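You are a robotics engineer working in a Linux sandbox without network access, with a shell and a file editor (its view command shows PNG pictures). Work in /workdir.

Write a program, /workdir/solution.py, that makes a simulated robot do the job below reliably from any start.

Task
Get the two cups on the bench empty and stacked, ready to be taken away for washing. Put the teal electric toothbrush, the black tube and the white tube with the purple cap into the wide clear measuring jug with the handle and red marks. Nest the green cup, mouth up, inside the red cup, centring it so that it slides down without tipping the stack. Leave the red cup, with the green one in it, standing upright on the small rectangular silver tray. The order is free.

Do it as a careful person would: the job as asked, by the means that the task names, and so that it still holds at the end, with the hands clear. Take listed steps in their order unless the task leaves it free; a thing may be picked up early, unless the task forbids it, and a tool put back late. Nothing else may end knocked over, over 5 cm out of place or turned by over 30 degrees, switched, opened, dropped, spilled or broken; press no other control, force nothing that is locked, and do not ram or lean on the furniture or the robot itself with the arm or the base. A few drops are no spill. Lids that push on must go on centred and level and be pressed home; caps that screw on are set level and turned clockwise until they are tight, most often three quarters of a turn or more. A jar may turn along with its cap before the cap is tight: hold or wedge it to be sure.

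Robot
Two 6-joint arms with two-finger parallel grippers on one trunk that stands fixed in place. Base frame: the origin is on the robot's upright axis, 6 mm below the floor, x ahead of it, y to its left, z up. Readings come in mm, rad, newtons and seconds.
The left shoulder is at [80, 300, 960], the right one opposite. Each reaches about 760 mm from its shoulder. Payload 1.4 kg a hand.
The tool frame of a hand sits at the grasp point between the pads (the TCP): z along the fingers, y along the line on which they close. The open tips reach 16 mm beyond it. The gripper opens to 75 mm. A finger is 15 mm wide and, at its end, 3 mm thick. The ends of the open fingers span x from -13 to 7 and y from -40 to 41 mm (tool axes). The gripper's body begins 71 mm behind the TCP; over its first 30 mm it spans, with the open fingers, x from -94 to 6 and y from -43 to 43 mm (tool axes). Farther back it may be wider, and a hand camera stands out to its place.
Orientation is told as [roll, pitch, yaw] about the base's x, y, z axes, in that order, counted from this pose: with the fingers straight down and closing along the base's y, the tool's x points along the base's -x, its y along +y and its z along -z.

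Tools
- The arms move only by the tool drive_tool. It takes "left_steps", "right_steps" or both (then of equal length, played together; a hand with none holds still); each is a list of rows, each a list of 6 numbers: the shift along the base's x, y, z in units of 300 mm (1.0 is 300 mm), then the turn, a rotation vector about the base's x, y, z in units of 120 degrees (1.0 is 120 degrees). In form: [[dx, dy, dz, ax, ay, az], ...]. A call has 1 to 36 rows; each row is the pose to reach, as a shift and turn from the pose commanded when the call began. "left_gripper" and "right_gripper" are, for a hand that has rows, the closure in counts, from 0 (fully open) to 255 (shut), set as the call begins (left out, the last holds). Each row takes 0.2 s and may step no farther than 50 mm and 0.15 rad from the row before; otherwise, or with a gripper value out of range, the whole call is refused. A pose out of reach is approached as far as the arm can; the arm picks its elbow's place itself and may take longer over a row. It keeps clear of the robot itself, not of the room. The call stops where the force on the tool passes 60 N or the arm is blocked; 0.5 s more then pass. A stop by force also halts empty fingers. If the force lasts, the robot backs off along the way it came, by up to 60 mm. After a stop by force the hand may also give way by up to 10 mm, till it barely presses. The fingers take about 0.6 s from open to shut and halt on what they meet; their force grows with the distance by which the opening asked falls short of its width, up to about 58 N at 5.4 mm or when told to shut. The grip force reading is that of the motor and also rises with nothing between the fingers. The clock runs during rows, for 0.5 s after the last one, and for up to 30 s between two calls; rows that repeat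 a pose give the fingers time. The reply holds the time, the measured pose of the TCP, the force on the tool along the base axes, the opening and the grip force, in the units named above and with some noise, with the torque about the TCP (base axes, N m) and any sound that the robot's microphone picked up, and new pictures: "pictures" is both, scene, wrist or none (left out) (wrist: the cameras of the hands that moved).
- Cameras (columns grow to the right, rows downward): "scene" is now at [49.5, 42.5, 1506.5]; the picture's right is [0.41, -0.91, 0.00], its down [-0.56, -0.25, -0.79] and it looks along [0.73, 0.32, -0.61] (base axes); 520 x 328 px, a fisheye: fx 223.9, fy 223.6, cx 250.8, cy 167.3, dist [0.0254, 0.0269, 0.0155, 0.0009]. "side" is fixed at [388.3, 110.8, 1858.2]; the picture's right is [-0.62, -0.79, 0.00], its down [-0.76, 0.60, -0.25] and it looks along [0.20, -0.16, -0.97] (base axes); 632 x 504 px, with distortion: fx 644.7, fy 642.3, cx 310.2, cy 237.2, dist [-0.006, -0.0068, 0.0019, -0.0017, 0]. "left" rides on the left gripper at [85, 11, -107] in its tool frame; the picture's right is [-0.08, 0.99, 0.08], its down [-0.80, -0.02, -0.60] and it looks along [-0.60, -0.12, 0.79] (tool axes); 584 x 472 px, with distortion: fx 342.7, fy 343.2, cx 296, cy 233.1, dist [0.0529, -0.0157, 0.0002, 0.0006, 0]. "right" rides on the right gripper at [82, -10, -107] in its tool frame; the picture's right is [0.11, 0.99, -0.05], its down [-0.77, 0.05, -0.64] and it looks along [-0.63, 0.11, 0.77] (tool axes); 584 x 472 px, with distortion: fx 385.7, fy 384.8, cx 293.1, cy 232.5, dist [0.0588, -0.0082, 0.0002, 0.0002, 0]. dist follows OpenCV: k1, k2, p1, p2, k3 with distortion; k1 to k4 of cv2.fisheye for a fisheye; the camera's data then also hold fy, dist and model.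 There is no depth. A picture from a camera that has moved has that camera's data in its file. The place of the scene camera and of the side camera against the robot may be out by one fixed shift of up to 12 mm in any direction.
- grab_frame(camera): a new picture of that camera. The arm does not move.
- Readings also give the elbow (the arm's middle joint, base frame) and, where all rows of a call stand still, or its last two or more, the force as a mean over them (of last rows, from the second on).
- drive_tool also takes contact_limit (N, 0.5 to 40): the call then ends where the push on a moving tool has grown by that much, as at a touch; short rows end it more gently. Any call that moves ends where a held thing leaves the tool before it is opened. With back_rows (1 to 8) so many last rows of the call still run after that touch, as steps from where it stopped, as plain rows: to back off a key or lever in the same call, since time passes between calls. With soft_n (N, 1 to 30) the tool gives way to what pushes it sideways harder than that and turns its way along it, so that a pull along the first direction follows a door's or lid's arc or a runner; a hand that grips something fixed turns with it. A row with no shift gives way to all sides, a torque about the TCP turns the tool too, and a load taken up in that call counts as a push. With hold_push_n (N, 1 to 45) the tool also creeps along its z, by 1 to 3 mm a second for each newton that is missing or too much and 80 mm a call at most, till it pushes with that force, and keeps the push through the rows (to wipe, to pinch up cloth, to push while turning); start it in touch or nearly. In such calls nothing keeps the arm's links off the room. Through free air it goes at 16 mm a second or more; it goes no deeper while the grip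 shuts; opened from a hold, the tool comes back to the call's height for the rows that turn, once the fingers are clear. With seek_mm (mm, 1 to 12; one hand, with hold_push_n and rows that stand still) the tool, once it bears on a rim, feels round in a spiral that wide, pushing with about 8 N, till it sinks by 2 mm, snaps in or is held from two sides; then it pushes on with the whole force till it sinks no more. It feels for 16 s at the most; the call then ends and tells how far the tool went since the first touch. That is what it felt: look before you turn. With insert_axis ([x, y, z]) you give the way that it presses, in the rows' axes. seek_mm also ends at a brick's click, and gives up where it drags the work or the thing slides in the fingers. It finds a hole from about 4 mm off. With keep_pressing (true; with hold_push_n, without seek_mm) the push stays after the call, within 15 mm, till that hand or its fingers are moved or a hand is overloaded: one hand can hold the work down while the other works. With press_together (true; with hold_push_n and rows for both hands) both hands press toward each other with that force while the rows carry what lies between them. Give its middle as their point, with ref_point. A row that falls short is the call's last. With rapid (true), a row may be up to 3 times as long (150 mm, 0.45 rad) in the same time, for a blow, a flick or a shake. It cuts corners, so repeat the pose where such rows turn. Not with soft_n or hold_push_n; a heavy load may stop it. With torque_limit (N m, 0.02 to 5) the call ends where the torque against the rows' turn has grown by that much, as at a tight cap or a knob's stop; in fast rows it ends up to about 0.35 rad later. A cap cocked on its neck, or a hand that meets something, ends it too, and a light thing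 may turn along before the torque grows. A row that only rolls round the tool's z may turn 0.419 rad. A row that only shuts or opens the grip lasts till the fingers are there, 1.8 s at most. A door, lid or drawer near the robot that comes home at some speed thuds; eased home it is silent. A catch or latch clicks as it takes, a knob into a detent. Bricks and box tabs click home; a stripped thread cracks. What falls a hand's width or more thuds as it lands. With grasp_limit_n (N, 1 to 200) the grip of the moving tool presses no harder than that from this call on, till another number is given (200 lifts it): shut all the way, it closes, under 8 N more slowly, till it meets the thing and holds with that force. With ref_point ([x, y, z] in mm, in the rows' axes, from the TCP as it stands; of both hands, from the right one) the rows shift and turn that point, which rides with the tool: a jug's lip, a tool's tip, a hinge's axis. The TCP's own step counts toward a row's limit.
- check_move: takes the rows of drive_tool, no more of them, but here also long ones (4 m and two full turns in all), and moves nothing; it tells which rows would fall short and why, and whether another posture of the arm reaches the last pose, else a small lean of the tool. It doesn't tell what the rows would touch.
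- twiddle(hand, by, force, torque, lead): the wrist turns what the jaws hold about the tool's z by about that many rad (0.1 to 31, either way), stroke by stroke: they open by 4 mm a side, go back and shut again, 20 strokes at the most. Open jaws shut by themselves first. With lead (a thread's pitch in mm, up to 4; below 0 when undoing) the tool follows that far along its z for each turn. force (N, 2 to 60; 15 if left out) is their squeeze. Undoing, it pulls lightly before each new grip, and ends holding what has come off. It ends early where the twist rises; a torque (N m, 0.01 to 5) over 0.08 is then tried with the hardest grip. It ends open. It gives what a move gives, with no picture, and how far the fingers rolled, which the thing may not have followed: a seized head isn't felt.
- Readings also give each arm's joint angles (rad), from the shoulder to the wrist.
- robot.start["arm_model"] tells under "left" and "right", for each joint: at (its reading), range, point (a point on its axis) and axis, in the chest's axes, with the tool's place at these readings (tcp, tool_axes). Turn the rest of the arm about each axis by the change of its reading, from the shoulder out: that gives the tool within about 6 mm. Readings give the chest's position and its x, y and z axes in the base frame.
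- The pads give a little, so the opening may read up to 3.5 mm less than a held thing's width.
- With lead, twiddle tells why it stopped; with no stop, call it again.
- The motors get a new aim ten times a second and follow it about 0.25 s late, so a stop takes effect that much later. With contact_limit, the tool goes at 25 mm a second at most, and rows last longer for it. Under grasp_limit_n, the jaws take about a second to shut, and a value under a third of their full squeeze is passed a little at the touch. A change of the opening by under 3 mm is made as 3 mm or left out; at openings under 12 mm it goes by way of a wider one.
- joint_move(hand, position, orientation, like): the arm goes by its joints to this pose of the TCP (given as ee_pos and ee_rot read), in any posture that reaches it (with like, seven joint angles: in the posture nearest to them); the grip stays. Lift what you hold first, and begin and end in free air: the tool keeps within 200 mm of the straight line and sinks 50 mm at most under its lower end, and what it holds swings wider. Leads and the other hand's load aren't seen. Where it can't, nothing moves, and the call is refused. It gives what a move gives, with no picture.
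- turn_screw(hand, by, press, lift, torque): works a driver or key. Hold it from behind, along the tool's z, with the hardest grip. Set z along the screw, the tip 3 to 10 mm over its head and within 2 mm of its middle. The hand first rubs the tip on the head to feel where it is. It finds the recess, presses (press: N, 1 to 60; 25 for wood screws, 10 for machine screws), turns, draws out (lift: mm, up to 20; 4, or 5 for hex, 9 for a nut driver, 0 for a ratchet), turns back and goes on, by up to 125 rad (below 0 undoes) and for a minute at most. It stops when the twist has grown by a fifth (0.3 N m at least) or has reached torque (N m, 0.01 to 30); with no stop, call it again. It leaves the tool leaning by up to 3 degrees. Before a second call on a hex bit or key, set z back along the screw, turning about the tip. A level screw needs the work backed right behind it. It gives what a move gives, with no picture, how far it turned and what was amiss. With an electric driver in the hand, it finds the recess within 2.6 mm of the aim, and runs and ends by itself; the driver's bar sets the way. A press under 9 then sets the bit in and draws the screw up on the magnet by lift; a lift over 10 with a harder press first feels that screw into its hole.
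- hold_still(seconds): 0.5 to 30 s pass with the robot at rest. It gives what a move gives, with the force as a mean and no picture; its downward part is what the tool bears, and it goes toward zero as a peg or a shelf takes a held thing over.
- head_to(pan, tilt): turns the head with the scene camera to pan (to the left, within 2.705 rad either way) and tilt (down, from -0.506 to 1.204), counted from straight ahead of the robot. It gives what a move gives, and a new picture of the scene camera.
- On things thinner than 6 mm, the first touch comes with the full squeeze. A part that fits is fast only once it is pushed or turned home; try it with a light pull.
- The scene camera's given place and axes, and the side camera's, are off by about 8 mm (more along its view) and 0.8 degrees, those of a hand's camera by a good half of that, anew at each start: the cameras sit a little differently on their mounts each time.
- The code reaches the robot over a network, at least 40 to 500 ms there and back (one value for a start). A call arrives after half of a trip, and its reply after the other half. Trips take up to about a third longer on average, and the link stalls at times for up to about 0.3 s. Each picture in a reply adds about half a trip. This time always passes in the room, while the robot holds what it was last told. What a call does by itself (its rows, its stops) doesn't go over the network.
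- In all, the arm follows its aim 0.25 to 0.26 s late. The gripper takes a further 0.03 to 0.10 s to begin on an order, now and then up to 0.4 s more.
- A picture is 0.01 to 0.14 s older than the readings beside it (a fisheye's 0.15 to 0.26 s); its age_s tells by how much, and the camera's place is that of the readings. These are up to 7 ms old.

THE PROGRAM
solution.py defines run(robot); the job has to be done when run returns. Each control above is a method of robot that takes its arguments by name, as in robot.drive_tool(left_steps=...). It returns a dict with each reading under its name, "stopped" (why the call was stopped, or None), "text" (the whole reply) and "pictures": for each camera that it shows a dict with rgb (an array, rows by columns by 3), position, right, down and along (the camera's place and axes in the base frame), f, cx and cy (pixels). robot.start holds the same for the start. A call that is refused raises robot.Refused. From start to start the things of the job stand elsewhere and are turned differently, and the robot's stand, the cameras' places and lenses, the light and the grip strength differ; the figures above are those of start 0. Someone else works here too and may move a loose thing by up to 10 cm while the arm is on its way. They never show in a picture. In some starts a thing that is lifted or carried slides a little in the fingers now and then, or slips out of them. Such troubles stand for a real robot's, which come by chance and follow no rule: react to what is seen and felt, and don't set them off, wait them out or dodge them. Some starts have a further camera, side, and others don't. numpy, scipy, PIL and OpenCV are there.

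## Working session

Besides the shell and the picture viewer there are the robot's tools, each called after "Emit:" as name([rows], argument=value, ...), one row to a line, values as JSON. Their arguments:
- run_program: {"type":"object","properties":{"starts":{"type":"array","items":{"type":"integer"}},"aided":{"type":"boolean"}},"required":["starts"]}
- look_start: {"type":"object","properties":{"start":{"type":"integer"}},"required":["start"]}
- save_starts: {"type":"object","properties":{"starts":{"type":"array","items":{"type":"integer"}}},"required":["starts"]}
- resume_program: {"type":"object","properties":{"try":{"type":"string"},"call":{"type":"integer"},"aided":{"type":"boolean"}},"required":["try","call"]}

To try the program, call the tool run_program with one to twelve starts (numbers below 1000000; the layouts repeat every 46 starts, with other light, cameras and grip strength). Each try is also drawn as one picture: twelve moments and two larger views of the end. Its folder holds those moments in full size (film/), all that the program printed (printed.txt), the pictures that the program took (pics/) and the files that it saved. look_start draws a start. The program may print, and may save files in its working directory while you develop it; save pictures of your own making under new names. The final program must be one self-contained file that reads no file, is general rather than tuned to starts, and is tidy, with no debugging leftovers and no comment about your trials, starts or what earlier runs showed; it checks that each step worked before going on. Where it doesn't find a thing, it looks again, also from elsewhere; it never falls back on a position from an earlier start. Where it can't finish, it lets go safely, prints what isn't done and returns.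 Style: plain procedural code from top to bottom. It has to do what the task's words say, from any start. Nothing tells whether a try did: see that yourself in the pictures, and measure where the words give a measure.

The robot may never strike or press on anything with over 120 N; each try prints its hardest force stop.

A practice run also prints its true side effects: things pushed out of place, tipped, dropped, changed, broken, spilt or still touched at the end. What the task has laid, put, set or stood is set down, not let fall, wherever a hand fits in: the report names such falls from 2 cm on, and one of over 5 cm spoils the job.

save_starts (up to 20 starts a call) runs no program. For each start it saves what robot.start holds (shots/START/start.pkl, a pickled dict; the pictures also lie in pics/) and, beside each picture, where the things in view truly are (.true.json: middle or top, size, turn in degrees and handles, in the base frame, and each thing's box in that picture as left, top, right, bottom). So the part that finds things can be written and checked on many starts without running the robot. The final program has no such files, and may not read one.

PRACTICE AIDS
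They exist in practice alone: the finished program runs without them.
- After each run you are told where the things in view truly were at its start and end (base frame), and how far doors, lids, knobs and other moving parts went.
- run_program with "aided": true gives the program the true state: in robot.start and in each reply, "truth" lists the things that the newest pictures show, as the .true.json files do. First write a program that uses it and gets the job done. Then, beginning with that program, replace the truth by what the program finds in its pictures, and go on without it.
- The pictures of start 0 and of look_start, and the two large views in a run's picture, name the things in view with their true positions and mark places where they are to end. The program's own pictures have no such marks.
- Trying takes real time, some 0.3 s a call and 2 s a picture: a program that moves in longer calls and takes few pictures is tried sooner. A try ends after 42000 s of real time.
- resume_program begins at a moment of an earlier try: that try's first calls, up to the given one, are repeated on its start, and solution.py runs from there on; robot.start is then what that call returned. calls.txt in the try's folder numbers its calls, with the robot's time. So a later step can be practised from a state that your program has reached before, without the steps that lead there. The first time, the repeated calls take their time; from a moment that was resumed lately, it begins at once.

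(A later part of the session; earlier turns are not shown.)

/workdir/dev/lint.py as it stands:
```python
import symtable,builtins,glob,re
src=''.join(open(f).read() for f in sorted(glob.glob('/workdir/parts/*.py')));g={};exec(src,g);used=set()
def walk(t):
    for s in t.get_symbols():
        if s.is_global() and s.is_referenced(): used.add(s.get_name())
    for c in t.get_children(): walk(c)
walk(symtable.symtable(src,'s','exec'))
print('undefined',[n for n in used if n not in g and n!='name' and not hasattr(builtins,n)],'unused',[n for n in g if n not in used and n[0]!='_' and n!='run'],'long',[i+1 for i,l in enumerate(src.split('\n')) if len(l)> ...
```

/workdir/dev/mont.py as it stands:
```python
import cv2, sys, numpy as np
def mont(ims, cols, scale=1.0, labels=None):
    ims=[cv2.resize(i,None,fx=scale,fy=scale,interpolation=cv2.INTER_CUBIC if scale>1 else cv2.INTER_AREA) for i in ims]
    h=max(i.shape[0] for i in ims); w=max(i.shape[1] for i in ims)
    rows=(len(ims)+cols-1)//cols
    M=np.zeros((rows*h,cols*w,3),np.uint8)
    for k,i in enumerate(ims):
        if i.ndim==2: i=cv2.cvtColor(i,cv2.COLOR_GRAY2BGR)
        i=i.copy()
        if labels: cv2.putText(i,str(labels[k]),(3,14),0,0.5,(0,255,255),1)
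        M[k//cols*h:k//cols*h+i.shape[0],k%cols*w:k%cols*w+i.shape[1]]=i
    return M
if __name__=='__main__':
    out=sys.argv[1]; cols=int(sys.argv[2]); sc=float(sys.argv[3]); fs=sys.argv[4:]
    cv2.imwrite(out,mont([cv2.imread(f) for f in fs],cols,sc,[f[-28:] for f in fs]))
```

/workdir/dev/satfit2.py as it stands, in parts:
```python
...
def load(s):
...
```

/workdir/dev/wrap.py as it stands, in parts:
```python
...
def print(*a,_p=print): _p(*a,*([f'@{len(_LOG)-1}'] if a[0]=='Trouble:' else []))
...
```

```bash
cd /workdir && cat parts/5_plan.py
```

```text
# ---------------------------------------------------------------- planning

def skin(corners, spacing):
    """Points all over a piece that has eight corners."""
    grid = corners.reshape(2, 2, 2, 3)
    for axis in range(3):
        low, high = np.moveaxis(grid, axis, 0)
        grid = np.linspace(low, high, 1 + max(round(norm(high - low).max() / spacing), 1), axis=axis)
    outside = np.ones(grid.shape[:3], bool)
    outside[1:-1, 1:-1, 1:-1] = False
    return grid[outside]


def hand_balls(gap):
    """The hand as small balls: their centres in the tool frame, and their radii."""
    skins = [skin(piece, spacing) for piece, spacing in zip(hand_pieces(gap), [4, 4, 9, 9] + [16] * 6)]
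    return np.concatenate(skins), np.repeat([0, 0, 2, 2] + [8] * 6, [len(points) for points in skins])


def arm_balls(hand, joints):
    """Centres of the large balls that cover an arm from the hand up."""
    points, tool = chain(hand, true_joints(hand, joints))
    on_hand = np.array([[-10, 0, -20], [-60, 0, -70], [60, 0, -110], [0, 0, -80], [-48, 0, -130]])
    links = [np.linspace(points[..., k + 1, :], points[..., k, :], count, False, axis=-2)
             for k, count in ((2, 2), (1, 5), (0, 4))]
    return np.concatenate([apply(tool, on_hand)] + links, -2)


def clearance(points, radii, names):
    """The least gap between a set of balls and the bench or the named things; it may be one of many sets."""
    gaps = np.minimum(points[..., 2] - room["bench"], radii + FAR)
    for name in names:
        offsets = points - on_axis(poses[name], height(name) / 2)
        near = np.einsum("...i,...i", offsets, offsets) < (90 + FAR + radii) ** 2
        gaps[near] = np.minimum(gaps[near], gap_to(name, poses[name], points[near]))
    return (gaps - radii).min(-1)


def others(name):
    return [other for other in poses if other != name]


def arm_clearance(hand, joints, other_joints):
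    """For each posture of an arm, its least gap with its load to the things and to the other arm's postures."""
    arm = arms[hand]
    points, radii = hand_balls(arm["gap"])
    if arm["held"]:
        load = np.concatenate([ring(arm["held"], z, 16) for z in np.linspace(0, height(arm["held"]), 12)])
        points, radii = np.r_[points, apply(np.linalg.inv(arm["hold"]), load)], np.r_[radii, np.zeros(len(load))]
    balls = arm_balls(hand, joints)
    other_balls = arm_balls(OTHER[hand], other_joints).reshape(-1, 3)
    return np.min([clearance(apply(tool_at(hand, joints), points), radii, others(arm["held"])),
                   clearance(balls[:, 5:], ARM_RADIUS, others(arm["held"])),
                   KDTree(other_balls).query(balls)[0].min(1) - 2 * ARM_RADIUS - ARMS_APART,
                   norm(balls[..., :2]).min(1) - ARM_RADIUS - TRUNK_RADIUS], 0)


def joint_line(start, end, step):
    return np.linspace(start, end, 2 + int(norm((end - start) * JOINT_LEVER) / step))


def waypoints(hand, goal):
    """The present posture, the goal and detours between them; and the cost of going from each to each.

    With a load, a way costs more the farther the load could fall.
    """
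    arm = arms[hand]
    line = forward(hand, np.linspace(arm["joints"], goal, 9))
    lines = [shift(up * UP) @ line[::2] for up in (0, 40, 90, 150, 220)]
    if arm["held"]:
        levels = lowest(arm["held"], line @ np.linalg.inv(arm["hold"]))[:, None]
        lines += [shift((level - levels) * UP) @ line for level in levels[[0, -1]]]
    line = np.concatenate(lines)
    inward = unit(([60, 300 * HANDS[hand], 0] - line[:, :3, 3]) * [1, 1, 0])
    detours = inverse(hand, np.array([shift(back * inward) @ line for back in (-40, 0, 50, 110, 190)]))
    nodes = np.r_[[arm["joints"], goal], detours[joint_room(detours) > 0.04]]
    lengths = norm((nodes[:, None] - nodes) * JOINT_LEVER)
    if arm["held"]:
        loads = tool_at(hand, nodes) @ np.linalg.inv(arm["hold"])
        falls = lowest(arm["held"], loads) - room["bench"] * (loads[:, 0, 3] > room["front"])
        risks = ramp(falls, 35, 90) + 3 * ramp(falls, 90, 600)
        lengths *= 1 + 3 * (risks[:, None] + risks)
    return nodes, 60 + lengths


def route(hand, goal):
    """Postures through which the arm gets to the goal with room to spare, or None.

    Only the legs of the best way so far are checked. Unchecked ones count for more each time, so that the search ends.
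    """
    nodes, costs = waypoints(hand, goal)
    other_joints = arms[OTHER[hand]]["joints"]
    gaps = arm_clearance(hand, nodes, other_joints)
    least = min(gaps[0] - 2, 0)
    blocked = 1 + np.flatnonzero(gaps[1:] < 0)
    costs[blocked] = costs[:, blocked] = np.inf
    checked = np.zeros(costs.shape, bool)
    for doubt in 1.01 ** np.arange(1000):
        totals, following = dijkstra(np.where(checked, costs, doubt * costs), indices=1, return_predecessors=True)
        if np.isinf(totals[0]):
            break
        path = [0]
        while path[-1] != 1:
            path.append(following[path[-1]])
        legs = [leg for leg in zip(path, path[1:]) if not checked[leg]]
        if not legs:
            return nodes[path[1:]]
        for i, j in legs:
            gaps = arm_clearance(hand, joint_line(nodes[i], nodes[j], 15)[1:], other_joints)
            risk = (400 * ramp(gaps, 35, 0) ** 3 + 1500 * ramp(gaps, 14, 0) ** 2).sum()
            costs[i, j] = costs[j, i] = costs[i, j] + risk if gaps.min() >= (least if i == 0 else 0) else np.inf
            checked[i, j] = checked[j, i] = True
    return None


def viewpoints(hand, name, pose, other_joints, eyes):
    """Postures, one after another, from which an arm sees a thing at this pose well, and not as these eyes do."""
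    points = on_axis(pose, np.array([0.15, 0.5, 1]) * height(name))
    point = points[1]
    heading, pitch, roll, reach = np.array(list(itertools.product(
        range(-120, 121, 10), range(35, 80, 10), range(0, 360, 30), (290, 340, 400, 470, 550, 640, 740)))).T
    cameras = shift(point) @ pointing(heading, pitch, roll) @ shift(-reach[:, None] * UP) @ turn("x", -PAST_FINGERS)
    joints = joints_for(hand, cameras @ np.linalg.inv(arms[hand]["mount"]), 1)
    balls = arm_balls(hand, joints)[:, :7]
    usable = (joint_room(joints) > 0.08) & (balls[..., 2].min(1) > room["bench"] + 170)
    usable &= (np.abs(balls[..., 1]).max(1) < 520) & (balls[..., 0].min(1) > 180) & (reach > 2 * height(name) - 50)
    joints, places = joints[usable], cameras[usable, :3, 3]
    sight = np.linspace(points[:, None], places, 20, axis=2)
    past_arm = KDTree(arm_balls(OTHER[hand], other_joints[-1])[1:]).query(sight)[0].min(2) - ARM_RADIUS
    past_things = clearance(sight[:, :, 1:], 0, set(poses) - {name, container_at(name, pose), *CLEAR})
    costs = 100 * ramp(arm_clearance(hand, joints, other_joints), 35, 0)
    costs += 1.5 * (ramp(past_things, 20, 0) + ramp(past_arm, 20, -10)).mean(0)

    def knowledge(eye):
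        ray = unit(eye - point)
        return (np.eye(3) - ray[..., None] * ray[..., None, :]) / (300 ** 2 + norm(eye - point)[..., None, None] ** 2)

    known = sum((knowledge(eye) for eye in eyes), np.eye(3) / 2000 ** 2)
    for _ in range(min(len(joints), 6)):
        doubt = np.trace(np.linalg.inv(known + knowledge(places)), axis1=1, axis2=2)
        best = np.argmin(costs + np.log(doubt) + 0.05 * norm(joints - arms[hand]["joints"]))
        yield joints[best]
        known += knowledge(places[best])
        costs += ramp(norm(unit(places - point) - unit(places[best] - point)), 0.6, 0.1)


def holds(name):
    """Ways to hold a thing: the tool's pose in its frame, the width between the fingers, and a cost."""
    found = []
    for pitch in range(30, 76 if name in CUPS else 101, 5):
        sine, cosine = np.sin(np.radians(pitch)), np.cos(np.radians(pitch))
        if name in CUPS:
            # The inner finger spans a chord of the rim; the outer one meets the wall at the chord's middle.
            radius = half_axes(name, height(name))[0]
            taper = (radius - SECTIONS[name][1][1]) / height(name)
            depth = min(PINCH_DEPTH[name], 40 * cosine / sine)
            chord = 10 * cosine + depth * sine / cosine
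            width = WALL[name] + chord ** 2 / (8 * radius)
            ahead, z = chord / 2 - 16 * sine - 6 * cosine, height(name) - depth + 4 * sine + 16 * cosine
            found += [(shift([ahead, side * (radius - width / 2), z]) @ turn("x", -side * taper) @ pointing(0, pitch),
                       width, (max(pitch - 50, 0) / 12) ** 2) for side in (1, -1)]
        else:
            for z, heading, cost in GRIPS[name]:
                if name == BRUSH and (BRUSH_HEAD - z) * (sine - cosine) < 22:
                    cost += 5  # the fingers would touch its head
                tips = z - 16 * max(cosine, 0) - 4 * sine
                width = 2 * (half_axes(name, z)[0] if heading else half_axes(name, tips)[1])
                found.append((shift(z * UP) @ pointing(heading, pitch) @ shift(BITE[name] * UP), width, cost))
    return found


def spins(name):
    """Turns about its axis that leave a thing (nearly) alike, each with a cost."""
    if name in TUBES:
        angles = np.array([0, -8, 8, -16, 16, -26, 26])
        return turn("z", np.radians(np.r_[angles, angles + 180])), np.tile(angles / 10, 2) ** 2
    return turn("z", np.radians(np.arange(0, 360, 8))), np.zeros(45)


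def opening(width, spare):
    return min(width + spare, FULL_GAP)


def standoff(name, tool, share=1.0):
    """The tool's pose back along its straight approach to a thing; it comes down well over a cup's near rim."""
    return shift(20 * share * (name in CUPS) * UP) @ tool @ shift(-60 * share * UP)


def container_at(name, pose):
    """The cup, jug or tray in which the lower end of a thing with this pose is, or None."""
    low = on_axis(pose, [0 if pose[2, 2] > 0 else height(name)])
    for other in CONTAINERS[CONTAINERS.index(name) + 1 if name in CONTAINERS else 0:]:
        if other in poses:
            x, y, z = apply(np.linalg.inv(poses[other]), low)[0]
            length, width = half_axes(other, height(other))
            within = max(abs(x) / length, abs(y) / width) if other == TRAY else np.hypot(x, y) / width
            if within < 1 and -15 < z < height(other):
                return other
    return None


def lifted(hand, name, pose):
    """A thing's pose, or each of several like ones, raised clear of what it stands in or on."""
    first = pose.reshape(-1, 4, 4)[0]
    container = container_at(name, first)
    level = poses[container][2, 3] + height(container) + OVER_RIM[name] if container else room["bench"] + 30
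    place = shift(pose[..., :3, 3])
    raised = shift(pose[..., :3, 3] * [1, 1, 0] + (level + first[2, 3] - lowest(name, first)) * UP)
    if name == WHITE and container == JUG:
        # The hand must be steep to reach into the jug, but flatter to reach above it: so the tube goes in aslant.
        outward = turn("z", np.arctan2(first[1, 3] - 300 * HANDS[hand], first[0, 3]))
        raised = raised @ outward @ turn("y", -0.3) @ outward.T
    return raised @ np.linalg.inv(place) @ pose


def tightness(gaps):
    return np.where(gaps > 0.5, 12 / np.maximum(gaps, 0.5), np.inf)


def own_tightness(name, hold, width):
    """How narrowly the open hand passes the thing itself on its way to this hold, or to each of several."""
    points, radii = hand_balls(opening(width, GRASP_SPARE))
    ways = np.array([standoff(name, hold, share) for share in (0, 0.3, 0.6, 1)])
    return tightness((gap_to(name, np.eye(4), apply(ways, points)) - radii).min((0, -1)))


def access_costs(name, hand, hold, gap, places, thinning):
    """How awkward it is to hold a thing at each of these poses, with the ways back and up; infinite if it can't be."""
    tools = places @ hold
    ways = np.array([tools, standoff(name, tools), lifted(hand, name, places) @ hold])
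    spare = joint_room(joints_for(hand, ways, 1)).min(0)
    usable = spare > 0.015
    costs = np.where(usable, 0.15 / np.maximum(spare, 0.015) + 10 * ramp(spare, 0.08, 0), np.inf)
    points, radii = (values[::thinning] for values in hand_balls(gap))
    ways = np.array([tools, (2 * tools + ways[1]) / 3, ways[1], (2 * tools + ways[2]) / 3])
    costs[usable] += tightness(clearance(apply(ways[:, usable], points), radii, others(name)).min(0))
    return costs


def best_access(name, hand, hold, gap, places, costs):
    """The least cost of holding a thing at any of these poses, with that pose's own cost, and its number."""
    bounds = costs + access_costs(name, hand, hold, gap, places, 11)
    best = (np.inf, 0)
    for some in np.array_split(np.argsort(bounds), 1 + len(bounds) // 12):
        if bounds[some[0]] < best[0] - 0.3:
            best = min(best, *zip(costs[some] + access_costs(name, hand, hold, gap, places[some], 1), some))
    return best


def spots_in_jug(name):
    """Spots on the jug's floor for a thing, each with the least gap there once all that is to come is in too."""
    to_come = [name] + [other for other in CONTENTS if other != name and not is_done(other)]
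    angles = np.radians(np.arange(0, 360, 12))
    spots = np.concatenate([shift(poses[JUG][:3, 3]) @ turn("z", angles) @ shift([0, reach, FLOOR[JUG]])
                            for reach in (16, 20, 24)])
    feet = spots[:, :3, 3]
    levels = np.arange(30, 220, 8)
    margins = 3 * (levels > 115)  # the edges up there stop a thing, while the slopes below only guide it
    free = clearance(feet[:, None] + levels[:, None] * UP, margins, set(poses) - set(to_come))
    choices = list(zip(np.ix_(*[range(len(feet))] * len(to_come)), [SECTIONS[other][1][1] for other in to_come]))
    gaps = [free[spot] - radius for spot, radius in choices]
    gaps += [norm(feet[a] - feet[b]) - r - s for (a, r), (b, s) in itertools.combinations(choices, 2)]
    return spots, np.min(np.broadcast_arrays(*gaps), 0).reshape(len(feet), -1).max(1)


def goals(name):
    """Poses at which a thing may be let go so that it ends where it belongs, each with a cost."""
    if name == RED:
        along = np.arange(-24, 25, 8)
        spots, costs = poses[TRAY] @ shift(box(along, [0], [FLOOR[TRAY]])), (along / 22) ** 2
    elif name == GREEN:
        spots, costs = poses[RED] @ shift([FLOOR[RED] * UP]), np.zeros(1)
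    else:
        spots, gaps = spots_in_jug(name)
        roomy = gaps > gaps.max() - 4
        spots, costs = spots[roomy], gaps.max() - gaps[roomy]
    falls = np.array(FALLS.get(name, [0]))[:, None, None]
    turns, turn_costs = spins(name)
    targets = shift(falls[..., None] * UP) @ spots[:, None] @ turns
    return targets.reshape(-1, 4, 4), ((falls / 9) ** 3 + costs[:, None] + 0.2 * turn_costs).ravel()


def is_done(name):
    seat = SEATS[name]
    if name not in poses or container_at(name, poses[name]) != seat:
        return False
    rise = poses[name][2, 3] - poses[seat][2, 3] - FLOOR[seat]
    return name in CONTENTS or tilt(poses[name]) < 6 and rise < SEATED[name]


def best_pick(name, hand, hold, width):
    """The cost of taking a thing with this hold, and the spin about its axis at which that goes best."""
    turns, costs = spins(name)
    costs = costs * max(width / 15, 1) + own_tightness(name, turns @ hold if name in TUBES else hold, width)
    cost, best = best_access(name, hand, hold, opening(width, GRASP_SPARE), poses[name] @ turns, costs)
    return cost, turns[best]


def best_place(name, hand, hold, width, targets, costs):
    """The cost of setting down a thing so held, and the target at which that goes best."""
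    cost, best = best_access(name, hand, hold, opening(width, RELEASE_SPARE), targets, costs)
    return cost, targets[best]


def free_spots(name):
    """Spots on the bench, amid the things but well away from each, that are near to both arms."""
    spots = box(np.arange(*SEARCH_AREA[:2], 25), np.arange(*SEARCH_AREA[2:], 25), [room["bench"]])
    rims = spots[:, None] + ring(name, 0, 8)
    usable = (Delaunay(room["feet"]).find_simplex(rims[..., :2]) >= 0).all(1)
    for other in others(name):
        column = spots[:, None] + np.arange(5, 200, 15)[:, None] * UP
        usable &= gap_to(other, poses[other], column).min(1) > half_axes(name, 0)[0] + 25
    spots = spots[usable]
    return spots[np.argsort(np.hypot(spots[:, 0] - 60, np.abs(spots[:, 1]) + 300))[:24]]


def stops_at(name, spots):
    """Poses in which a thing may be stood at these spots, each with a cost."""
    turns, costs = spins(name)
    return (spots[:, None] @ turns).reshape(-1, 4, 4), np.tile(costs, len(spots))


def plan_move(name):
    """The best way to bring a thing to its place, or else to a stop from which it can be brought there."""
    targets = goals(name)
    options = [(hand, hold, width) for hand in HANDS for hold, width, _ in holds(name)]
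    hold_costs = np.array([cost for _ in HANDS for _, _, cost in holds(name)])
    picks = np.array([best_pick(name, *option)[0] for option in options])
    places = np.array([best_place(name, *option, *targets)[0] for option in options])
    totals, stop = hold_costs + picks + places, None
    stops = (shift(free_spots(name)[:, None]) @ standing(name, 0)[::2]).reshape(-1, 4, 4)
    stops = stops[distance(stops, poses[name]) > 15]
    if len(stops) and totals.min() > picks.min() + places.min() + STOP_COST:
        turns, turn_costs = spins(name)
        onward = places + [own_tightness(name, hold, width) for _, hold, width in options]
        for thinning in (11, 1):  # roughly for all stops, then exactly for the better ones
            spun = stops[:, None] @ turns[turn_costs == 0]
            there = np.array([access_costs(name, hand, hold, opening(width, GRASP_SPARE), spun, thinning).min(1)
                              for hand, hold, width in options]) + hold_costs[:, None]
            detours = picks[:, None] + there + STOP_COST + (there + onward[:, None]).min(0)
            stops = stops[np.argsort(detours.min(0))[:1 + len(stops) // 3]]
        if detours.min() < totals.min():
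            totals, stop = detours.min(1), stops_at(name, stops[:1])
    hand, hold, width = options[totals.argmin()]
    return {"cost": totals.min(), "hand": hand, "hold": best_pick(name, hand, hold, width)[1] @ hold, "width": width,
            "stop": stop}
```

```bash
cd /workdir && cat dev/build.sh; ls dev; tail -60 runs/044_start74/solution.py; ls runs | tail -30
```

```text
#!/bin/bash
# build.sh [final | "python config: _DROP={WHITE:(15,250)};_ONLY=CONTENTS"]
cd /workdir; cat parts/*.py > solution.py; [ "$1" = final ] || sed "s/^#CONFIG/$1/" dev/wrap.py >> solution.py; python3 -c "exec(open('solution.py').read())" && wc -l solution.py
python3 dev/lint.py
al2.py
ard.py
ba.py
bench.py
bench.sh
build.sh
cal0.py
cal_eval.py
design.py
edge.py
endcups.py
errfit.py
explore2.py
explore_base.py
fingers.py
fric.py
geo.py
helderr.py
kin.py
lin.py
lint.py
mkcache.py
mont.py
mover.py
moves.py
off.py
plan_test.py
raw.py
recal.py
replay.py
route_test.py
sag.py
satfit.py
satfit2.py
scores.py
scores2.py
shape2.py
show.py
slides.py
stopat.py
sub.py
surveys.py
tab.py
tr.py
wgrip.py
wrap.py
zoom.py
        return call
def _err(n,p):
    c=(p@[0,0,height(n)/2,1])[:3];s=f'{n[:5]} {c} tilt {tilt(p):.1f}'
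    if n in _T:
        t=_T[n];d=c-t['centre']
        if n==JUG: d[:2]+=14*np.array([np.cos(np.radians(t['yaw'])),np.sin(np.radians(t['yaw']))])
        s+=f" err {d-room.get('_g',0)} ttilt {t['tilt']}"
        if n in TUBES: s+=f" dyaw {(np.degrees(np.arctan2(p[1,0],p[0,0]))-t['yaw']+90)%180-90:.0f}"
    return s
def _desc(T):
    z=T[:3,2];return f"{T[:3,3]} h{np.degrees(np.arctan2(z[1],z[0])):.0f} p{np.degrees(np.arccos(-z[2])):.0f}"
_depth=[0]
def _trace(fn,after):
    f=globals()[fn]
    def g(*a,**k):
        _depth[0]+=fn in('best_fit','fit_resting')
        try: r=f(*a,**k)
        finally: _depth[0]-=fn in('best_fit','fit_resting')
        s=after(r,*a)
        if s: print(f'{len(_LOG)-1} [{time.process_time():.0f}] {fn}',s)
        return r
    globals()[fn]=g
def _gauge(r,*a):
    if RED in _T and RED in poses and GREEN in poses: room['_g']=np.mean([on_axis(poses[n],height(n)/2)-_T[n]['centre'] for n in CUPS],0)
    return f"bench {room['bench']:.1f} gauge {room.get('_g')}"
_trace('calibrate',lambda r,v:str(r))
_trace('survey',_gauge)
for _f in('best_fit','fit_resting'): _trace(_f,lambda r,n,s,v,*a:not _depth[0] and r[0] is not None and f'{_err(n,r[0])} score {r[1]:.2f} moved {distance(r[0],s[0]):.1f} views {len(v)}')
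_trace('plan_move',lambda r,n:f"======== {n} {r['hand']} cost {r['cost']:.1f} width {r['width']:.0f} {_desc(poses[n]@r['hold'])} stop {r['stop'] and r['stop'][0][0][:2,3]}")
_trace('set_fingers',lambda r,rb,h,g,*a:g<74 and f"{h} {g:.0f} -> {arms[h]['gap']} F {_LOG[-1][2][h+'_grip_force']}")
def _miss(r,rb,h,*a):
    e=step_between(forward(h,arms[h]['goal']),forward(h,arms[h]['joints']))
    return norm(e[3:])>(6 if r is None else 2) and f"{h} miss {e[3:]} {np.degrees(e[:3])} lead {np.degrees(arms[h]['lead']-LEAD).mean(0)} F {_LOG[-1][2].get(h+'_ft_force')}"
for _f in('settle','glide','travel'): _trace(_f,_miss)
_trace('check_hold',lambda r,h,v,m:f"{r} gap {arms[h]['gap']} hold {_desc(arms[h]['hold'])}")
_trace('came_along',lambda r,h,n,v:f"{r} {fit(n,tool_now(h)@np.linalg.inv(arms[h]['hold']),v,held_freedom(poses[n],tool_now(h)))[1]:.2f}")
_trace('green_rise',lambda r,v:r is not None and f'{r}')
def print(*a,_p=print): _p(*a,*([f'@{len(_LOG)-1}'] if a[0]=='Trouble:' else []))
_run=run
def run(robot):
    _T.clear();_LOG.clear();room.clear()
    rng=np.random.default_rng(int(abs(sum(robot.start['left_ee_pos']))*10+abs(sum(robot.start['right_ee_pos']))*1e5))
    _drop.update({n:rng.uniform(*a) for n,a in _DROP.items()})
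    if _ONLY:
        global can_be_done
        can_be_done=lambda n,_c=can_be_done:n in _ONLY and _c(n)
    import io,contextlib
    with contextlib.redirect_stdout(io.StringIO()) as out:
        try: _run(_Robot(robot))
        except Exception: print('CRASH',traceback.format_exc()[-700:].replace('\n',' | '))
    if '_REPLAY' not in globals():
        pickle.dump(_LOG,open('log.pkl','wb'));open('trace.txt','w').write(out.getvalue())
        print('\n'.join(l[:700] for l in out.getvalue().split('\n') if l and not l[0].isdigit()))
    else: print(out.getvalue())
_pm=plan_move
def plan_move(name):
    if troubles[name]: return _pm(name)
    o=[(h,hold,w) for h in HANDS for hold,w,_ in holds(name) if 26<w<35]
    c=[best_pick(name,*x)[0] for x in o];h,hold,w=o[np.argmin(c)];print('face',w,min(c))
    return {"cost":min(c),"hand":h,"hold":best_pick(name,h,hold,w)[1]@hold,"width":w,"stop":stops_at(name,poses[name][None].copy())}
036_start69
036_start70
036_start71
037_start116
037_start64
037_start72
037_start73
037_start74
037_start75
037_start76
037_start77
037_start78
037_start79
037_start80
037_start81
038_start74
039_start74
040_start64
040_start68
040_start74
040_start75
040_start81
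041_start74
041_start75
042_start74
043_start68
044_start64
044_start68
044_start74
044_start75
```

```bash
cd /workdir && cat dev/wgrip.py; cat dev/off.py; cat dev/stopat.py; for r in 044_start74 044_start75 044_start68 044_start64; do echo == $r; grep -n "set_fingers\|Trouble\|====" runs/$r/trace.txt | head -14; done
```

```text
"""white-tube grips: planned hold, true yaw mismatch, gap and force on closing and their extremes while held"""
import pickle,glob,sys,numpy as np
from scipy.spatial.transform import Rotation as R
name=sys.argv[1]
for p in sorted(sum([glob.glob(f'runs/{a}*/log.pkl') for a in sys.argv[2:]],[])):
    L=pickle.load(open(p,'rb'));T={};cur=None
    if len(L[0])!=3: continue
    for i,(m,kw,r) in enumerate(L):
        old=dict(T);T.update({t['name']:t for t in r.get('truth') or []})
        if m!='drive_tool' or name not in old: continue
        for h in('left','right'):
            g=kw.get(h+'_gripper')
            if cur and cur['h']==h and g is not None:
                print(p.split('/')[1][:3],p.split('/')[1][9:],cur['s'],f"gap {cur['g'][0]} min {min(cur['g'])} F {cur['f'][0]} max {max(cur['f'])}");cur=None
            P=np.array(r[h+'_ee_pos']);t=old[name]
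            if g==255 and np.hypot(*(P-t['centre'])[:2])<28:
                M=R.from_euler('xyz',r[h+'_ee_rot']).as_matrix();a=np.degrees(np.arctan2(M[1,1],M[0,1]))
                cur=dict(h=h,g=[],f=[],s=f"@{i} lim {kw['grasp_limit_n']} z {P[2]-t['foot_top_z'][0]:.0f} ang {(a-t['yaw']+45)%180-45:.0f} turn {T[name]['yaw']-t['yaw']:.0f} tilt {T[name]['tilt']}")
        if cur: cur['g'].append(r[cur['h']+'_finger_gap']);cur['f'].append(r[cur['h']+'_grip_force'])
import sys,glob,time,pickle,os
sys.path.insert(0,'/workdir/dev')
from mont import mont
exec(compile(''.join(open(f).read() for f in sorted(glob.glob('/workdir/parts/*.py'))),'sol','exec'))
np.set_printoptions(precision=1,suppress=True,linewidth=180)
TN={BRUSH:'electric toothbrush',BLACK:'face wash tube',WHITE:'hair gel tube',GREEN:'rinse mug',RED:'red cup',JUG:'measuring jug',TRAY:'jewellery tray'}
RUNS=['runs/006_start0']+[f'runs/005_start{s}' for s in(1,2,3,4,5,7,13,17,24,29,34)]
def true_poses(T):
    P={}
    for n,k in TN.items():
        t=T[k];P[n]=shift([*t['centre'][:2],t['foot_top_z'][0]])@turn('z',np.radians(t['yaw']))
    P[JUG]=P[JUG]@shift([-14,0,0]);P[HANDLE]=P[JUG]@shift([HANDLE_REACH,0,0]);return P
def rd(r):
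    for h in HANDS:
        p=shift(r[h+'_ee_pos']);p[:3,:3]=Rotation.from_euler('xyz',r[h+'_ee_rot']).as_matrix()@np.diag([-1,1,-1])
        q=r[h+'_joint angles'];s=HANDS[h];u=np.array([-s*q[0],q[1],q[3],q[4],-s*(q[5]-np.pi/2),-s*q[6]]) if os.environ.get('JQ') else inverse(h,p)
        a=arms.setdefault(h,dict(joints=u,way=np.zeros(6),errors=np.zeros(15),camera_offset=np.zeros(3)))
        a.update(way=np.where(abs(u-a['joints'])>.006,np.sign(u-a['joints']),a['way']),joints=u,gap=r[h+'_finger_gap'])
def survey_views(path,dev=True):
    L=pickle.load(open(path+'/log.pkl','rb'));arms.clear();poses.clear();V=[]
    for t,r in L:
        if 'left_ee_pos' in r: rd(r)
        if t[0]=='survey': V+=[make_view(h,c) for h,c in r['pictures'].items()]
    f=path+'/cal2.pkl'
    if not os.path.exists(f): calibrate(V);pickle.dump({h:arms[h]['errors'] for h in HANDS},open(f,'wb'))
    for h,e in pickle.load(open(f,'rb')).items(): arms[h]['errors']=e;arms[h]['gains']=white_balance([v for v in V if v['hand']==h])
    for v in V: v['pose']=camera_pose(v)
    return [develop(v) for v in V] if dev else V,true_poses({t['name']:t for _,r in L for t in r.get('truth',[])})
def draw(v,P,s=2,crop=None,size=150):
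    im=cv2.resize(v['rgb'][...,::-1],None,fx=s,fy=s,interpolation=cv2.INTER_CUBIC)
    for n,p in P.items():
        px,d=project(v,outline(n,p,v['pose'][:3,3])[0]);ok=in_sight(cover(v,n),px,d)
        for q,o in zip(px,ok):
            if abs(q).max()<2000: cv2.circle(im,np.int32(((q+.5)*s-.5)*16),12,(255,255,0) if o else (255,0,255),-1,cv2.LINE_AA,4)
    if crop is not None:
        c=project(v,crop)[0]*s;up=project(v,crop+[0,0,5])[0]*s-c;k=size/200*v['lens'][0,0]*s/project(v,crop)[1]*200/300
        M=cv2.getRotationMatrix2D(tuple(c),np.degrees(np.arctan2(up[0],-up[1])),1/k);M[:,2]+=150-c;M*=1.5
        return cv2.warpAffine(im,M,(450,450),flags=cv2.INTER_CUBIC)
    return im[::-1,::-1].copy()
def dense_views(st):
    path=f'runs/004_start{st}';L=pickle.load(open(path+'/log.pkl','rb'));arms.clear();poses.clear();V=[]
    for t,r in L[2:]:
        if 'left_ee_pos' in r: rd(r)
        V+=[make_view(h,c) for h,c in r.get('pictures',{}).items() if h in HANDS]
    f=path+'/cal2.pkl'
    if not os.path.exists(f): calibrate(V[::3]);pickle.dump({h:arms[h]['errors'] for h in HANDS},open(f,'wb'))
    for h,e in pickle.load(open(f,'rb')).items(): arms[h]['errors']=e;arms[h]['gains']=white_balance([v for v in V if v['hand']==h])
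    for v in V: v['pose']=camera_pose(v)
    return [develop(v) for v in V],true_poses({t['name']:t for _,r in L for t in r.get('truth',[])})
def load_fits(run):
    path=glob.glob(f'/workdir/runs/{run}')[0]
    if not os.path.exists(path+'/fits.pkl'): os.system(f'python3 /workdir/dev/replay.py {run}')
    F=pickle.load(open(path+'/fits.pkl','rb'))
    L=pickle.load(open(path+'/log.pkl','rb'))
    for f in F: f['path']=path;f['log']=L
    return F
def enter(f):
    arms.update(f['arms']);poses.clear();poses.update(f['poses']);room.update(f['room'])
    return [situate(develop({**v,'rgb':cv2.imdecode(f['log'][v['call']][2]['pictures'][v['hand']]['rgb'],-1)})) for v in f['views']]
def middle(n): return on_axis(poses[n],height(n)/2)
def turned_up(v,im):
    u=v['pose'][2,:2];return np.ascontiguousarray(np.rot90(im,int(round(np.arctan2(-u[0],u[1])/np.pi*2))))
def cached(run):
    f=pickle.load(open(f'/workdir/cache/{run}.pkl','rb'));arms.update(f['arms']);poses.clear();poses.update(f['poses']);room.update(f['room'])
    return [situate(develop(v)) for v in f['views']],true_poses({t['name']:t for t in f['truth'].values()})
CACHED=sorted(os.path.basename(p)[:-4] for p in glob.glob('/workdir/cache/0*.pkl'))
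def state(run,call):
    f=pickle.load(open(f'/workdir/runs/{run}/state{call}.pkl','rb'))
    for k in('arms','poses','room','unsure','troubles'): globals()[k].clear();globals()[k].update(f[k])
    return f['args']
"""exec after setting RUN, CALL, FUNC: replays the run's own program until FUNC is called at/after CALL; pickles the state"""
import sys,pickle,glob
RUN,CALL,FUNC=sys.argv[1],int(sys.argv[2]),sys.argv[3]
path=glob.glob(f'/workdir/runs/{RUN}')[0];_REPLAY=1
exec(compile(open(path+'/solution.py').read(),'solution.py','exec'))
LOG=pickle.load(open(path+'/log.pkl','rb'))
def _dec(r): return {**r,'pictures':{c:{**p,'rgb':cv2.imdecode(p['rgb'],-1)} for c,p in r['pictures'].items()}}
class Fake:
    Refused=KeyError
    def __init__(s): s.i=0;s.start=_dec(LOG[0][2])
    def __getattr__(s,n):
        def call(**kw):
            s.i+=1;assert LOG[s.i][0]==n,(s.i,n);return _dec(LOG[s.i][2])
        return call
_orig=globals()[FUNC]
def _g(*a,**k):
    if len(_LOG)-1>=CALL:
        pickle.dump(dict(arms=arms,poses=poses,room=room,unsure=unsure,troubles=troubles,args=[x for x in a if not isinstance(x,_Robot)],truth=_T),open(f'{path}/state{CALL}.pkl','wb'));raise SystemExit
    return _orig(*a,**k)
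globals()[FUNC]=_g
run(Fake())
== 044_start74
13:55 [41] set_fingers right 50 -> 49.9 F 0.2
24:75 [42] set_fingers right 0 -> 23.2 F 1.6
25:76 [42] set_fingers right 21 -> 21.4 F 5.4
50:Trouble: the white tube slipped out of the fingers @103
51:104 [45] set_fingers right 33 -> 32.9 F 0.0
58:119 [65] plan_move ======== white tube right cost 8.6 width 47 [ 523.5 -167.5  940.1] h38 p40 stop None
59:120 [65] set_fingers right 69 -> 69.8 F 0.0
74:133 [66] set_fingers right 0 -> 45.9 F 0.5
76:Trouble: the right arm: stopped in row 2 (right hand): the held thing left the tool; the commanded pose is now the measured one @134
77:135 [66] set_fingers right 50 -> 49.6 F 0.1
78:137 [86] plan_move ======== white tube right cost 8.6 width 47 [ 523.1 -168.   940.6] h37 p40 stop None
79:138 [86] set_fingers right 69 -> 69.1 F 0.1
92:152 [87] set_fingers right 0 -> 43.1 F 1.5
94:Trouble: the right arm: stopped in row 4 (right hand): the held thing left the tool; the commanded pose is now the measured one @153
== 044_start75
13:55 [36] set_fingers right 50 -> 49.0 F 0.0
25:73 [37] set_fingers right 0 -> 25.2 F 1.3
26:74 [37] set_fingers right 22 -> 23.0 F 3.5
54:102 [39] set_fingers right 34 -> 33.9 F 0.4
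62:108 [61] plan_move ======== white tube right cost 9.8 width 47 [485.2  61.8 940.9] h27 p50 stop None
63:109 [61] set_fingers right 69 -> 69.6 F 0.0
78:124 [62] set_fingers right 0 -> 45.8 F 0.3
80:Trouble: the right arm: stopped in row 5 (right hand): the held thing left the tool; the commanded pose is now the measured one @125
81:126 [62] set_fingers right 50 -> 49.6 F 0.0
82:128 [80] plan_move ======== white tube right cost 9.6 width 47 [483.8  61.6 946.1] h30 p50 stop None
83:129 [80] set_fingers right 69 -> 69.6 F 0.1
98:142 [81] set_fingers right 0 -> 44.8 F 0.6
100:Trouble: the right arm: stopped in row 3 (right hand): the held thing left the tool; the commanded pose is now the measured one @143
101:144 [81] set_fingers right 49 -> 48.9 F 0.0
== 044_start68
== 044_start64
13:55 [36] set_fingers left 51 -> 50.9 F 0.0
23:70 [38] set_fingers left 0 -> 26.1 F 5.9
24:71 [38] set_fingers left 23 -> 25.4 F 13.7
25:72 [38] set_fingers left 0 -> 25.4 F 13.3
45:99 [41] set_fingers left 35 -> 35.5 F 0.0
55:107 [63] plan_move ======== white tube right cost 12.2 width 47 [580.2  11.3 937.6] h41 p45 stop None
56:108 [63] set_fingers right 69 -> 68.9 F 0.0
70:124 [65] set_fingers right 0 -> 46.6 F 5.3
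71:125 [65] set_fingers right 41 -> 45.7 F 11.7
72:126 [65] set_fingers right 0 -> 45.7 F 12.0
90:156 [67] set_fingers right 55 -> 54.7 F 0.1
```

```bash
cd /workdir && for r in 041_start74 041_start75 042_start74 043_start68; do echo == $r; cat runs/$r/printed.txt | cut -c1-200 | head -50; done
```

```text
== 041_start74
face 27.55905669289106 1.6853946301483065
face 19.04627463650562 1.8163666952730084
face 27.55905669289106 1.5424767636949046
Trouble: the white tube doesn't go in @218
face 19.87993126965143 1.6372391836831959
face 27.55905669289106 1.5828482748918524
Trouble: not seen where expected: white tube @365
face 19.87993126965143 1.6025087516827625
face 27.55905669289106 1.5048372057751438
face 19.87993126965143 1.648357137140172
face 20.879730632859555 1.5687276375178945
face 19.87993126965143 1.7021194222903424
Trouble: not seen where expected: white tube @651
face 27.55905669289106 1.5416420012643717
face 19.87993126965143 1.7675780014220477
Trouble: not seen where expected: white tube @752
Not done: the white tube in the jug, the toothbrush in the jug, the black tube in the jug, the red cup in the tray, the green cup in the red cup
== 041_start75
face 26.512941303172283 7.562538620960835
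face 19.04627463650562 3.6941921978108856
Trouble: the white tube can't be found @192
Trouble: the white tube can't be found @250
Trouble: the white tube can't be found @269
Not done: the white tube in the jug, the toothbrush in the jug, the black tube in the jug, the red cup in the tray, the green cup in the red cup
== 042_start74
1 23.2/2.3 23.2/1.9  50.5/0.1
2 22.0/4.6 22.0/3.7  49.9/0.1
3 16.4/5.5 16.4/5.8 16.4/6.1 [([523.0, -175.0, 904.0], 1)]16.4/5.7 [([526.0, -173.0, 891.0], 0)] 50.2/0.0
4 15.2/4.7 15.2/5.0  50.2/0.1
5 13.9/5.9 13.9/5.9  49.9/0.1
7 14.3/4.3 14.3/4.4  50.5/0.0
== 043_start68
1 44.4/2.7 44.4/2.6  69.6/0.0
2 42.7/4.5 42.7/4.5  69.6/0.0
3 42.7/4.8 42.7/4.4 42.7/5.0 [([689.0, -122.0, 904.0], 1)]42.7/5.1 [([692.0, -121.0, 889.0], 1)] 68.6/0.1
4 42.0/5.4 42.0/5.3  69.1/0.0
5 43.0/3.6 43.0/3.7  69.1/0.1
7 40.1/8.9 40.1/9.1  69.1/0.0
```

```bash
cd /workdir && cat runs/044_start68/printed.txt | head; head -30 runs/044_start68/trace.txt | cut -c1-200; sed -n 1,45p dev/wrap.py; tail -25 runs/042_start74/solution.py
```

```text
face 29.0341187977249 inf
Not done: the white tube in the jug, the toothbrush in the jug, the black tube in the jug, the red cup in the tray, the green cup in the red cup
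54 [13] calibrate 3063
54 [24] best_fit red c [666.9  37.8 870.2] tilt 0.0 err [-2.1 -0.2 -2.8] ttilt 0 score 0.49 moved 42.7 views 20
54 [27] fit_resting red c [667.   37.8 870.1] tilt 0.0 err [-2.  -0.2 -2.9] ttilt 0 score 0.49 moved 3.0 views 20
54 [29] fit_resting green [541.1  15.3 866.4] tilt 0.0 err [ 0.1  0.3 -1.6] ttilt 0 score 0.37 moved 1.9 views 20
54 [32] fit_resting black [667.3  38.2 923.4] tilt 0.0 err [-1.7  0.2 -2.6] ttilt 0 dyaw -0 score 0.66 moved 4.4 views 20
54 [34] fit_resting tooth [541.   14.9 931.9] tilt 0.0 err [-0.  -0.1 -2.1] ttilt 0 score 0.65 moved 1.2 views 20
54 [37] fit_resting white [ 691.3 -120.8  886.9] tilt 0.0 err [-1.7  0.2 -1.1] ttilt 0 dyaw -1 score 0.56 moved 1.9 views 20
54 [39] fit_resting jug [ 670.5 -256.6  897.6] tilt 0.0 err [ 0.4  1.4 -0.4] ttilt 0 score 0.50 moved 2.6 views 20
54 [41] fit_resting tray [665.2 181.9 830.1] tilt 0.0 err [-1.8 -0.1 -3.9] ttilt 0 score 0.64 moved 7.6 views 20
54 [41] survey bench 822.7 gauge [-0.9  0.  -2.2]
face 29.0341187977249 inf
Not done: the white tube in the jug, the toothbrush in the jug, the black tube in the jug, the red cup in the tray, the green cup in the red cup


# ================================================================ development wrapper
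import pickle, time, traceback
np.set_printoptions(precision=1, suppress=True, linewidth=200)
_TN={'electric toothbrush':BRUSH,'face wash tube':BLACK,'hair gel tube':WHITE,'rinse mug':GREEN,'red cup':RED,'measuring jug':JUG,'jewellery tray':TRAY}
_T={};_LOG=[]
def _keep(name,kw,r):
    _LOG.append((name,kw,{**r,'pictures':{c:{**p,'rgb':cv2.imencode('.png',np.asarray(p['rgb']))[1]} for c,p in (r.get('pictures') or {}).items()}}))
    for t in r.get('truth') or []:
        if t['name'] in _TN: _T[_TN[t['name']]]=t
_DROP={};_ONLY=None
#CONFIG
_drop={}
def _inject(rb,kw):
    h='left' if 'left_steps' in kw else 'right';n=arms[h]['held']
    if n not in _drop or h+'_gripper' in kw: return None
    rows=np.array(kw[h+'_steps']);d=np.cumsum(norm(np.diff(np.r_[[[0]*6],rows][:,:3],axis=0)))*300
    if d[-1]<_drop[n]: _drop[n]-=d[-1];return None
    k=int(np.argmax(d>=_drop.pop(n)));r=rb.drive_tool(**{h+'_steps':rows[:k+1].tolist()})
    f=lambda r:[(t['centre'],t['tilt'],round(t['foot_top_z'][0]-room['bench'])) for t in r.get('truth') or [] if _TN.get(t['name'])==n]
    a=f(r);r=rb.drive_tool(**{h+'_steps':[[0]*6]*10,h+'_gripper':round(255*(1-min(arms[h]['gap']+14,75)/75))})
    print('DROP',n,a,'->',f(r),f'@{len(_LOG)}')
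    R=Rotation.from_rotvec(np.radians(rows[:,3:]*120));rest=np.c_[rows[:,:3]-rows[k,:3],np.degrees((R*R[k].inv()).as_rotvec())/120][k:]
    return {**rb.drive_tool(**{h+'_steps':rest.tolist()}),h+'_finger_gap':0}
class _Robot:
    def __init__(s,r): s.r=r;s.start=r.start;s.Refused=r.Refused;_keep('start',{},r.start)
    def __getattr__(s,n):
        def call(**kw):
            r=(_inject(s.r,kw) if n=='drive_tool' and '_REPLAY' not in globals() else None) or getattr(s.r,n)(**kw);_keep(n,kw,r)
            if r.get('stopped') or 'reach' in r['text']: print(len(_LOG)-1,'STOP',r.get('stopped'),[l for l in r['text'].split('\n') if 'reach' in l or 'force' in l])
            return r
        return call
def _err(n,p):
    c=(p@[0,0,height(n)/2,1])[:3];s=f'{n[:5]} {c} tilt {tilt(p):.1f}'
    if n in _T:
        t=_T[n];d=c-t['centre']
        if n==JUG: d[:2]+=14*np.array([np.cos(np.radians(t['yaw'])),np.sin(np.radians(t['yaw']))])
        s+=f" err {d-room.get('_g',0)} ttilt {t['tilt']}"
        if n in TUBES: s+=f" dyaw {(np.degrees(np.arctan2(p[1,0],p[0,0]))-t['yaw']+90)%180-90:.0f}"
    return s
def _desc(T):
    z=T[:3,2];return f"{T[:3,3]} h{np.degrees(np.arctan2(z[1],z[0])):.0f} p{np.degrees(np.arccos(-z[2])):.0f}"
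_depth=[0]
def _trace(fn,after):
def run(robot):
    def go(dz=0, n=7, **k):
        r = robot.drive_tool(right_steps=[[0, 0, dz / 300, 0, 0, 0]] * n, **k)
        t = [(t["centre"], t["tilt"]) for t in r.get("truth") or [] if t["name"] == "hair gel tube"]
        return f"{r['right_finger_gap']}/{r['right_grip_force']}" + (f" {t}" if dz else "")
    c = lambda gap: round(255 * (1 - gap / 75))
    wide = robot.start["right_finger_gap"]
    for f in (1, 2, 3, 4, 5, 7):
        print(f, go(n=11, right_gripper=255, grasp_limit_n=f), go(), go(25) + go(-25) if f == 3 else "", go(right_gripper=c(wide), grasp_limit_n=200))
```

```bash
cd /workdir && python3 - <<'E'
import pickle
for run,lo,hi in (('044_start74',74,105),('044_start74',132,137),('044_start75',72,103)):
    L=pickle.load(open(f'runs/{run}/log.pkl','rb'))
    print(run)
    for i in range(lo,hi):
        m,kw,r=L[i]
        if m=='drive_tool': print(i,len(kw.get('right_steps',[])),kw.get('right_gripper'),kw.get('grasp_limit_n'),r['right_finger_gap'],r['right_grip_force'],r['stopped'], round(r['t'],1))
E
```

```text
044_start74
74 3 None None 49.9 0.1 None 294.9
75 11 255 1 23.2 1.6 None 299.8
76 11 185 15 21.4 5.4 None 302.9
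77 8 None None 21.4 5.3 None 305.4
80 0 None None 21.4 5.5 None 311.9
82 4 None None 21.4 5.4 None 314.3
85 0 None None 21.4 5.7 None 320.5
87 6 None None 21.4 5.7 None 323.8
88 5 None None 21.4 5.3 None 325.8
89 3 None None 21.4 5.3 None 327.3
90 3 None None 21.4 5.5 None 328.8
91 3 None None 21.4 5.6 None 330.3
92 3 None None 21.4 5.5 None 331.9
95 4 None None 21.4 5.0 None 335.1
96 3 None None 21.4 5.3 None 336.6
97 3 None None 21.4 5.3 None 338.1
100 5 None None 21.4 5.6 None 341.6
103 7 None None 20.8 3.2 stopped in row 7 (right hand): the held thing left the tool; the commanded pose is now the measured one 345.8
104 11 143 200 32.9 0.0 None 349.0
044_start74
132 3 None None 69.8 0.1 None 452.3
133 11 255 1 45.9 0.5 None 456.8
134 11 116 15 40.6 5.8 stopped in row 2 (right hand): the held thing left the tool; the commanded pose is now the measured one 459.0
135 11 86 200 49.6 0.1 None 462.1
136 14 None None 49.6 0.0 None 465.8
044_start75
72 3 None None 49.0 0.1 None 283.1
73 11 255 1 25.2 1.3 None 287.6
74 11 179 15 23.0 3.5 None 290.6
75 9 None None 23.0 4.1 None 293.2
78 0 None None 23.0 3.8 None 298.9
80 4 None None 23.0 3.7 None 300.9
83 0 None None 23.0 3.4 None 309.9
84 0 None None 23.0 4.4 None 310.8
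86 7 None None 23.0 3.6 None 313.9
87 5 None None 23.0 3.6 None 315.8
88 3 None None 23.0 3.8 None 317.1
89 3 None None 23.0 4.4 None 318.5
92 4 None None 23.0 4.1 None 321.1
93 3 None None 23.0 3.6 None 322.5
94 3 None None 23.0 3.8 None 323.9
95 3 None None 23.0 4.1 None 325.2
98 5 None None 23.0 4.0 None 328.2
101 7 None None 23.0 3.8 None 331.4
102 11 141 200 33.9 0.4 None 334.4
```

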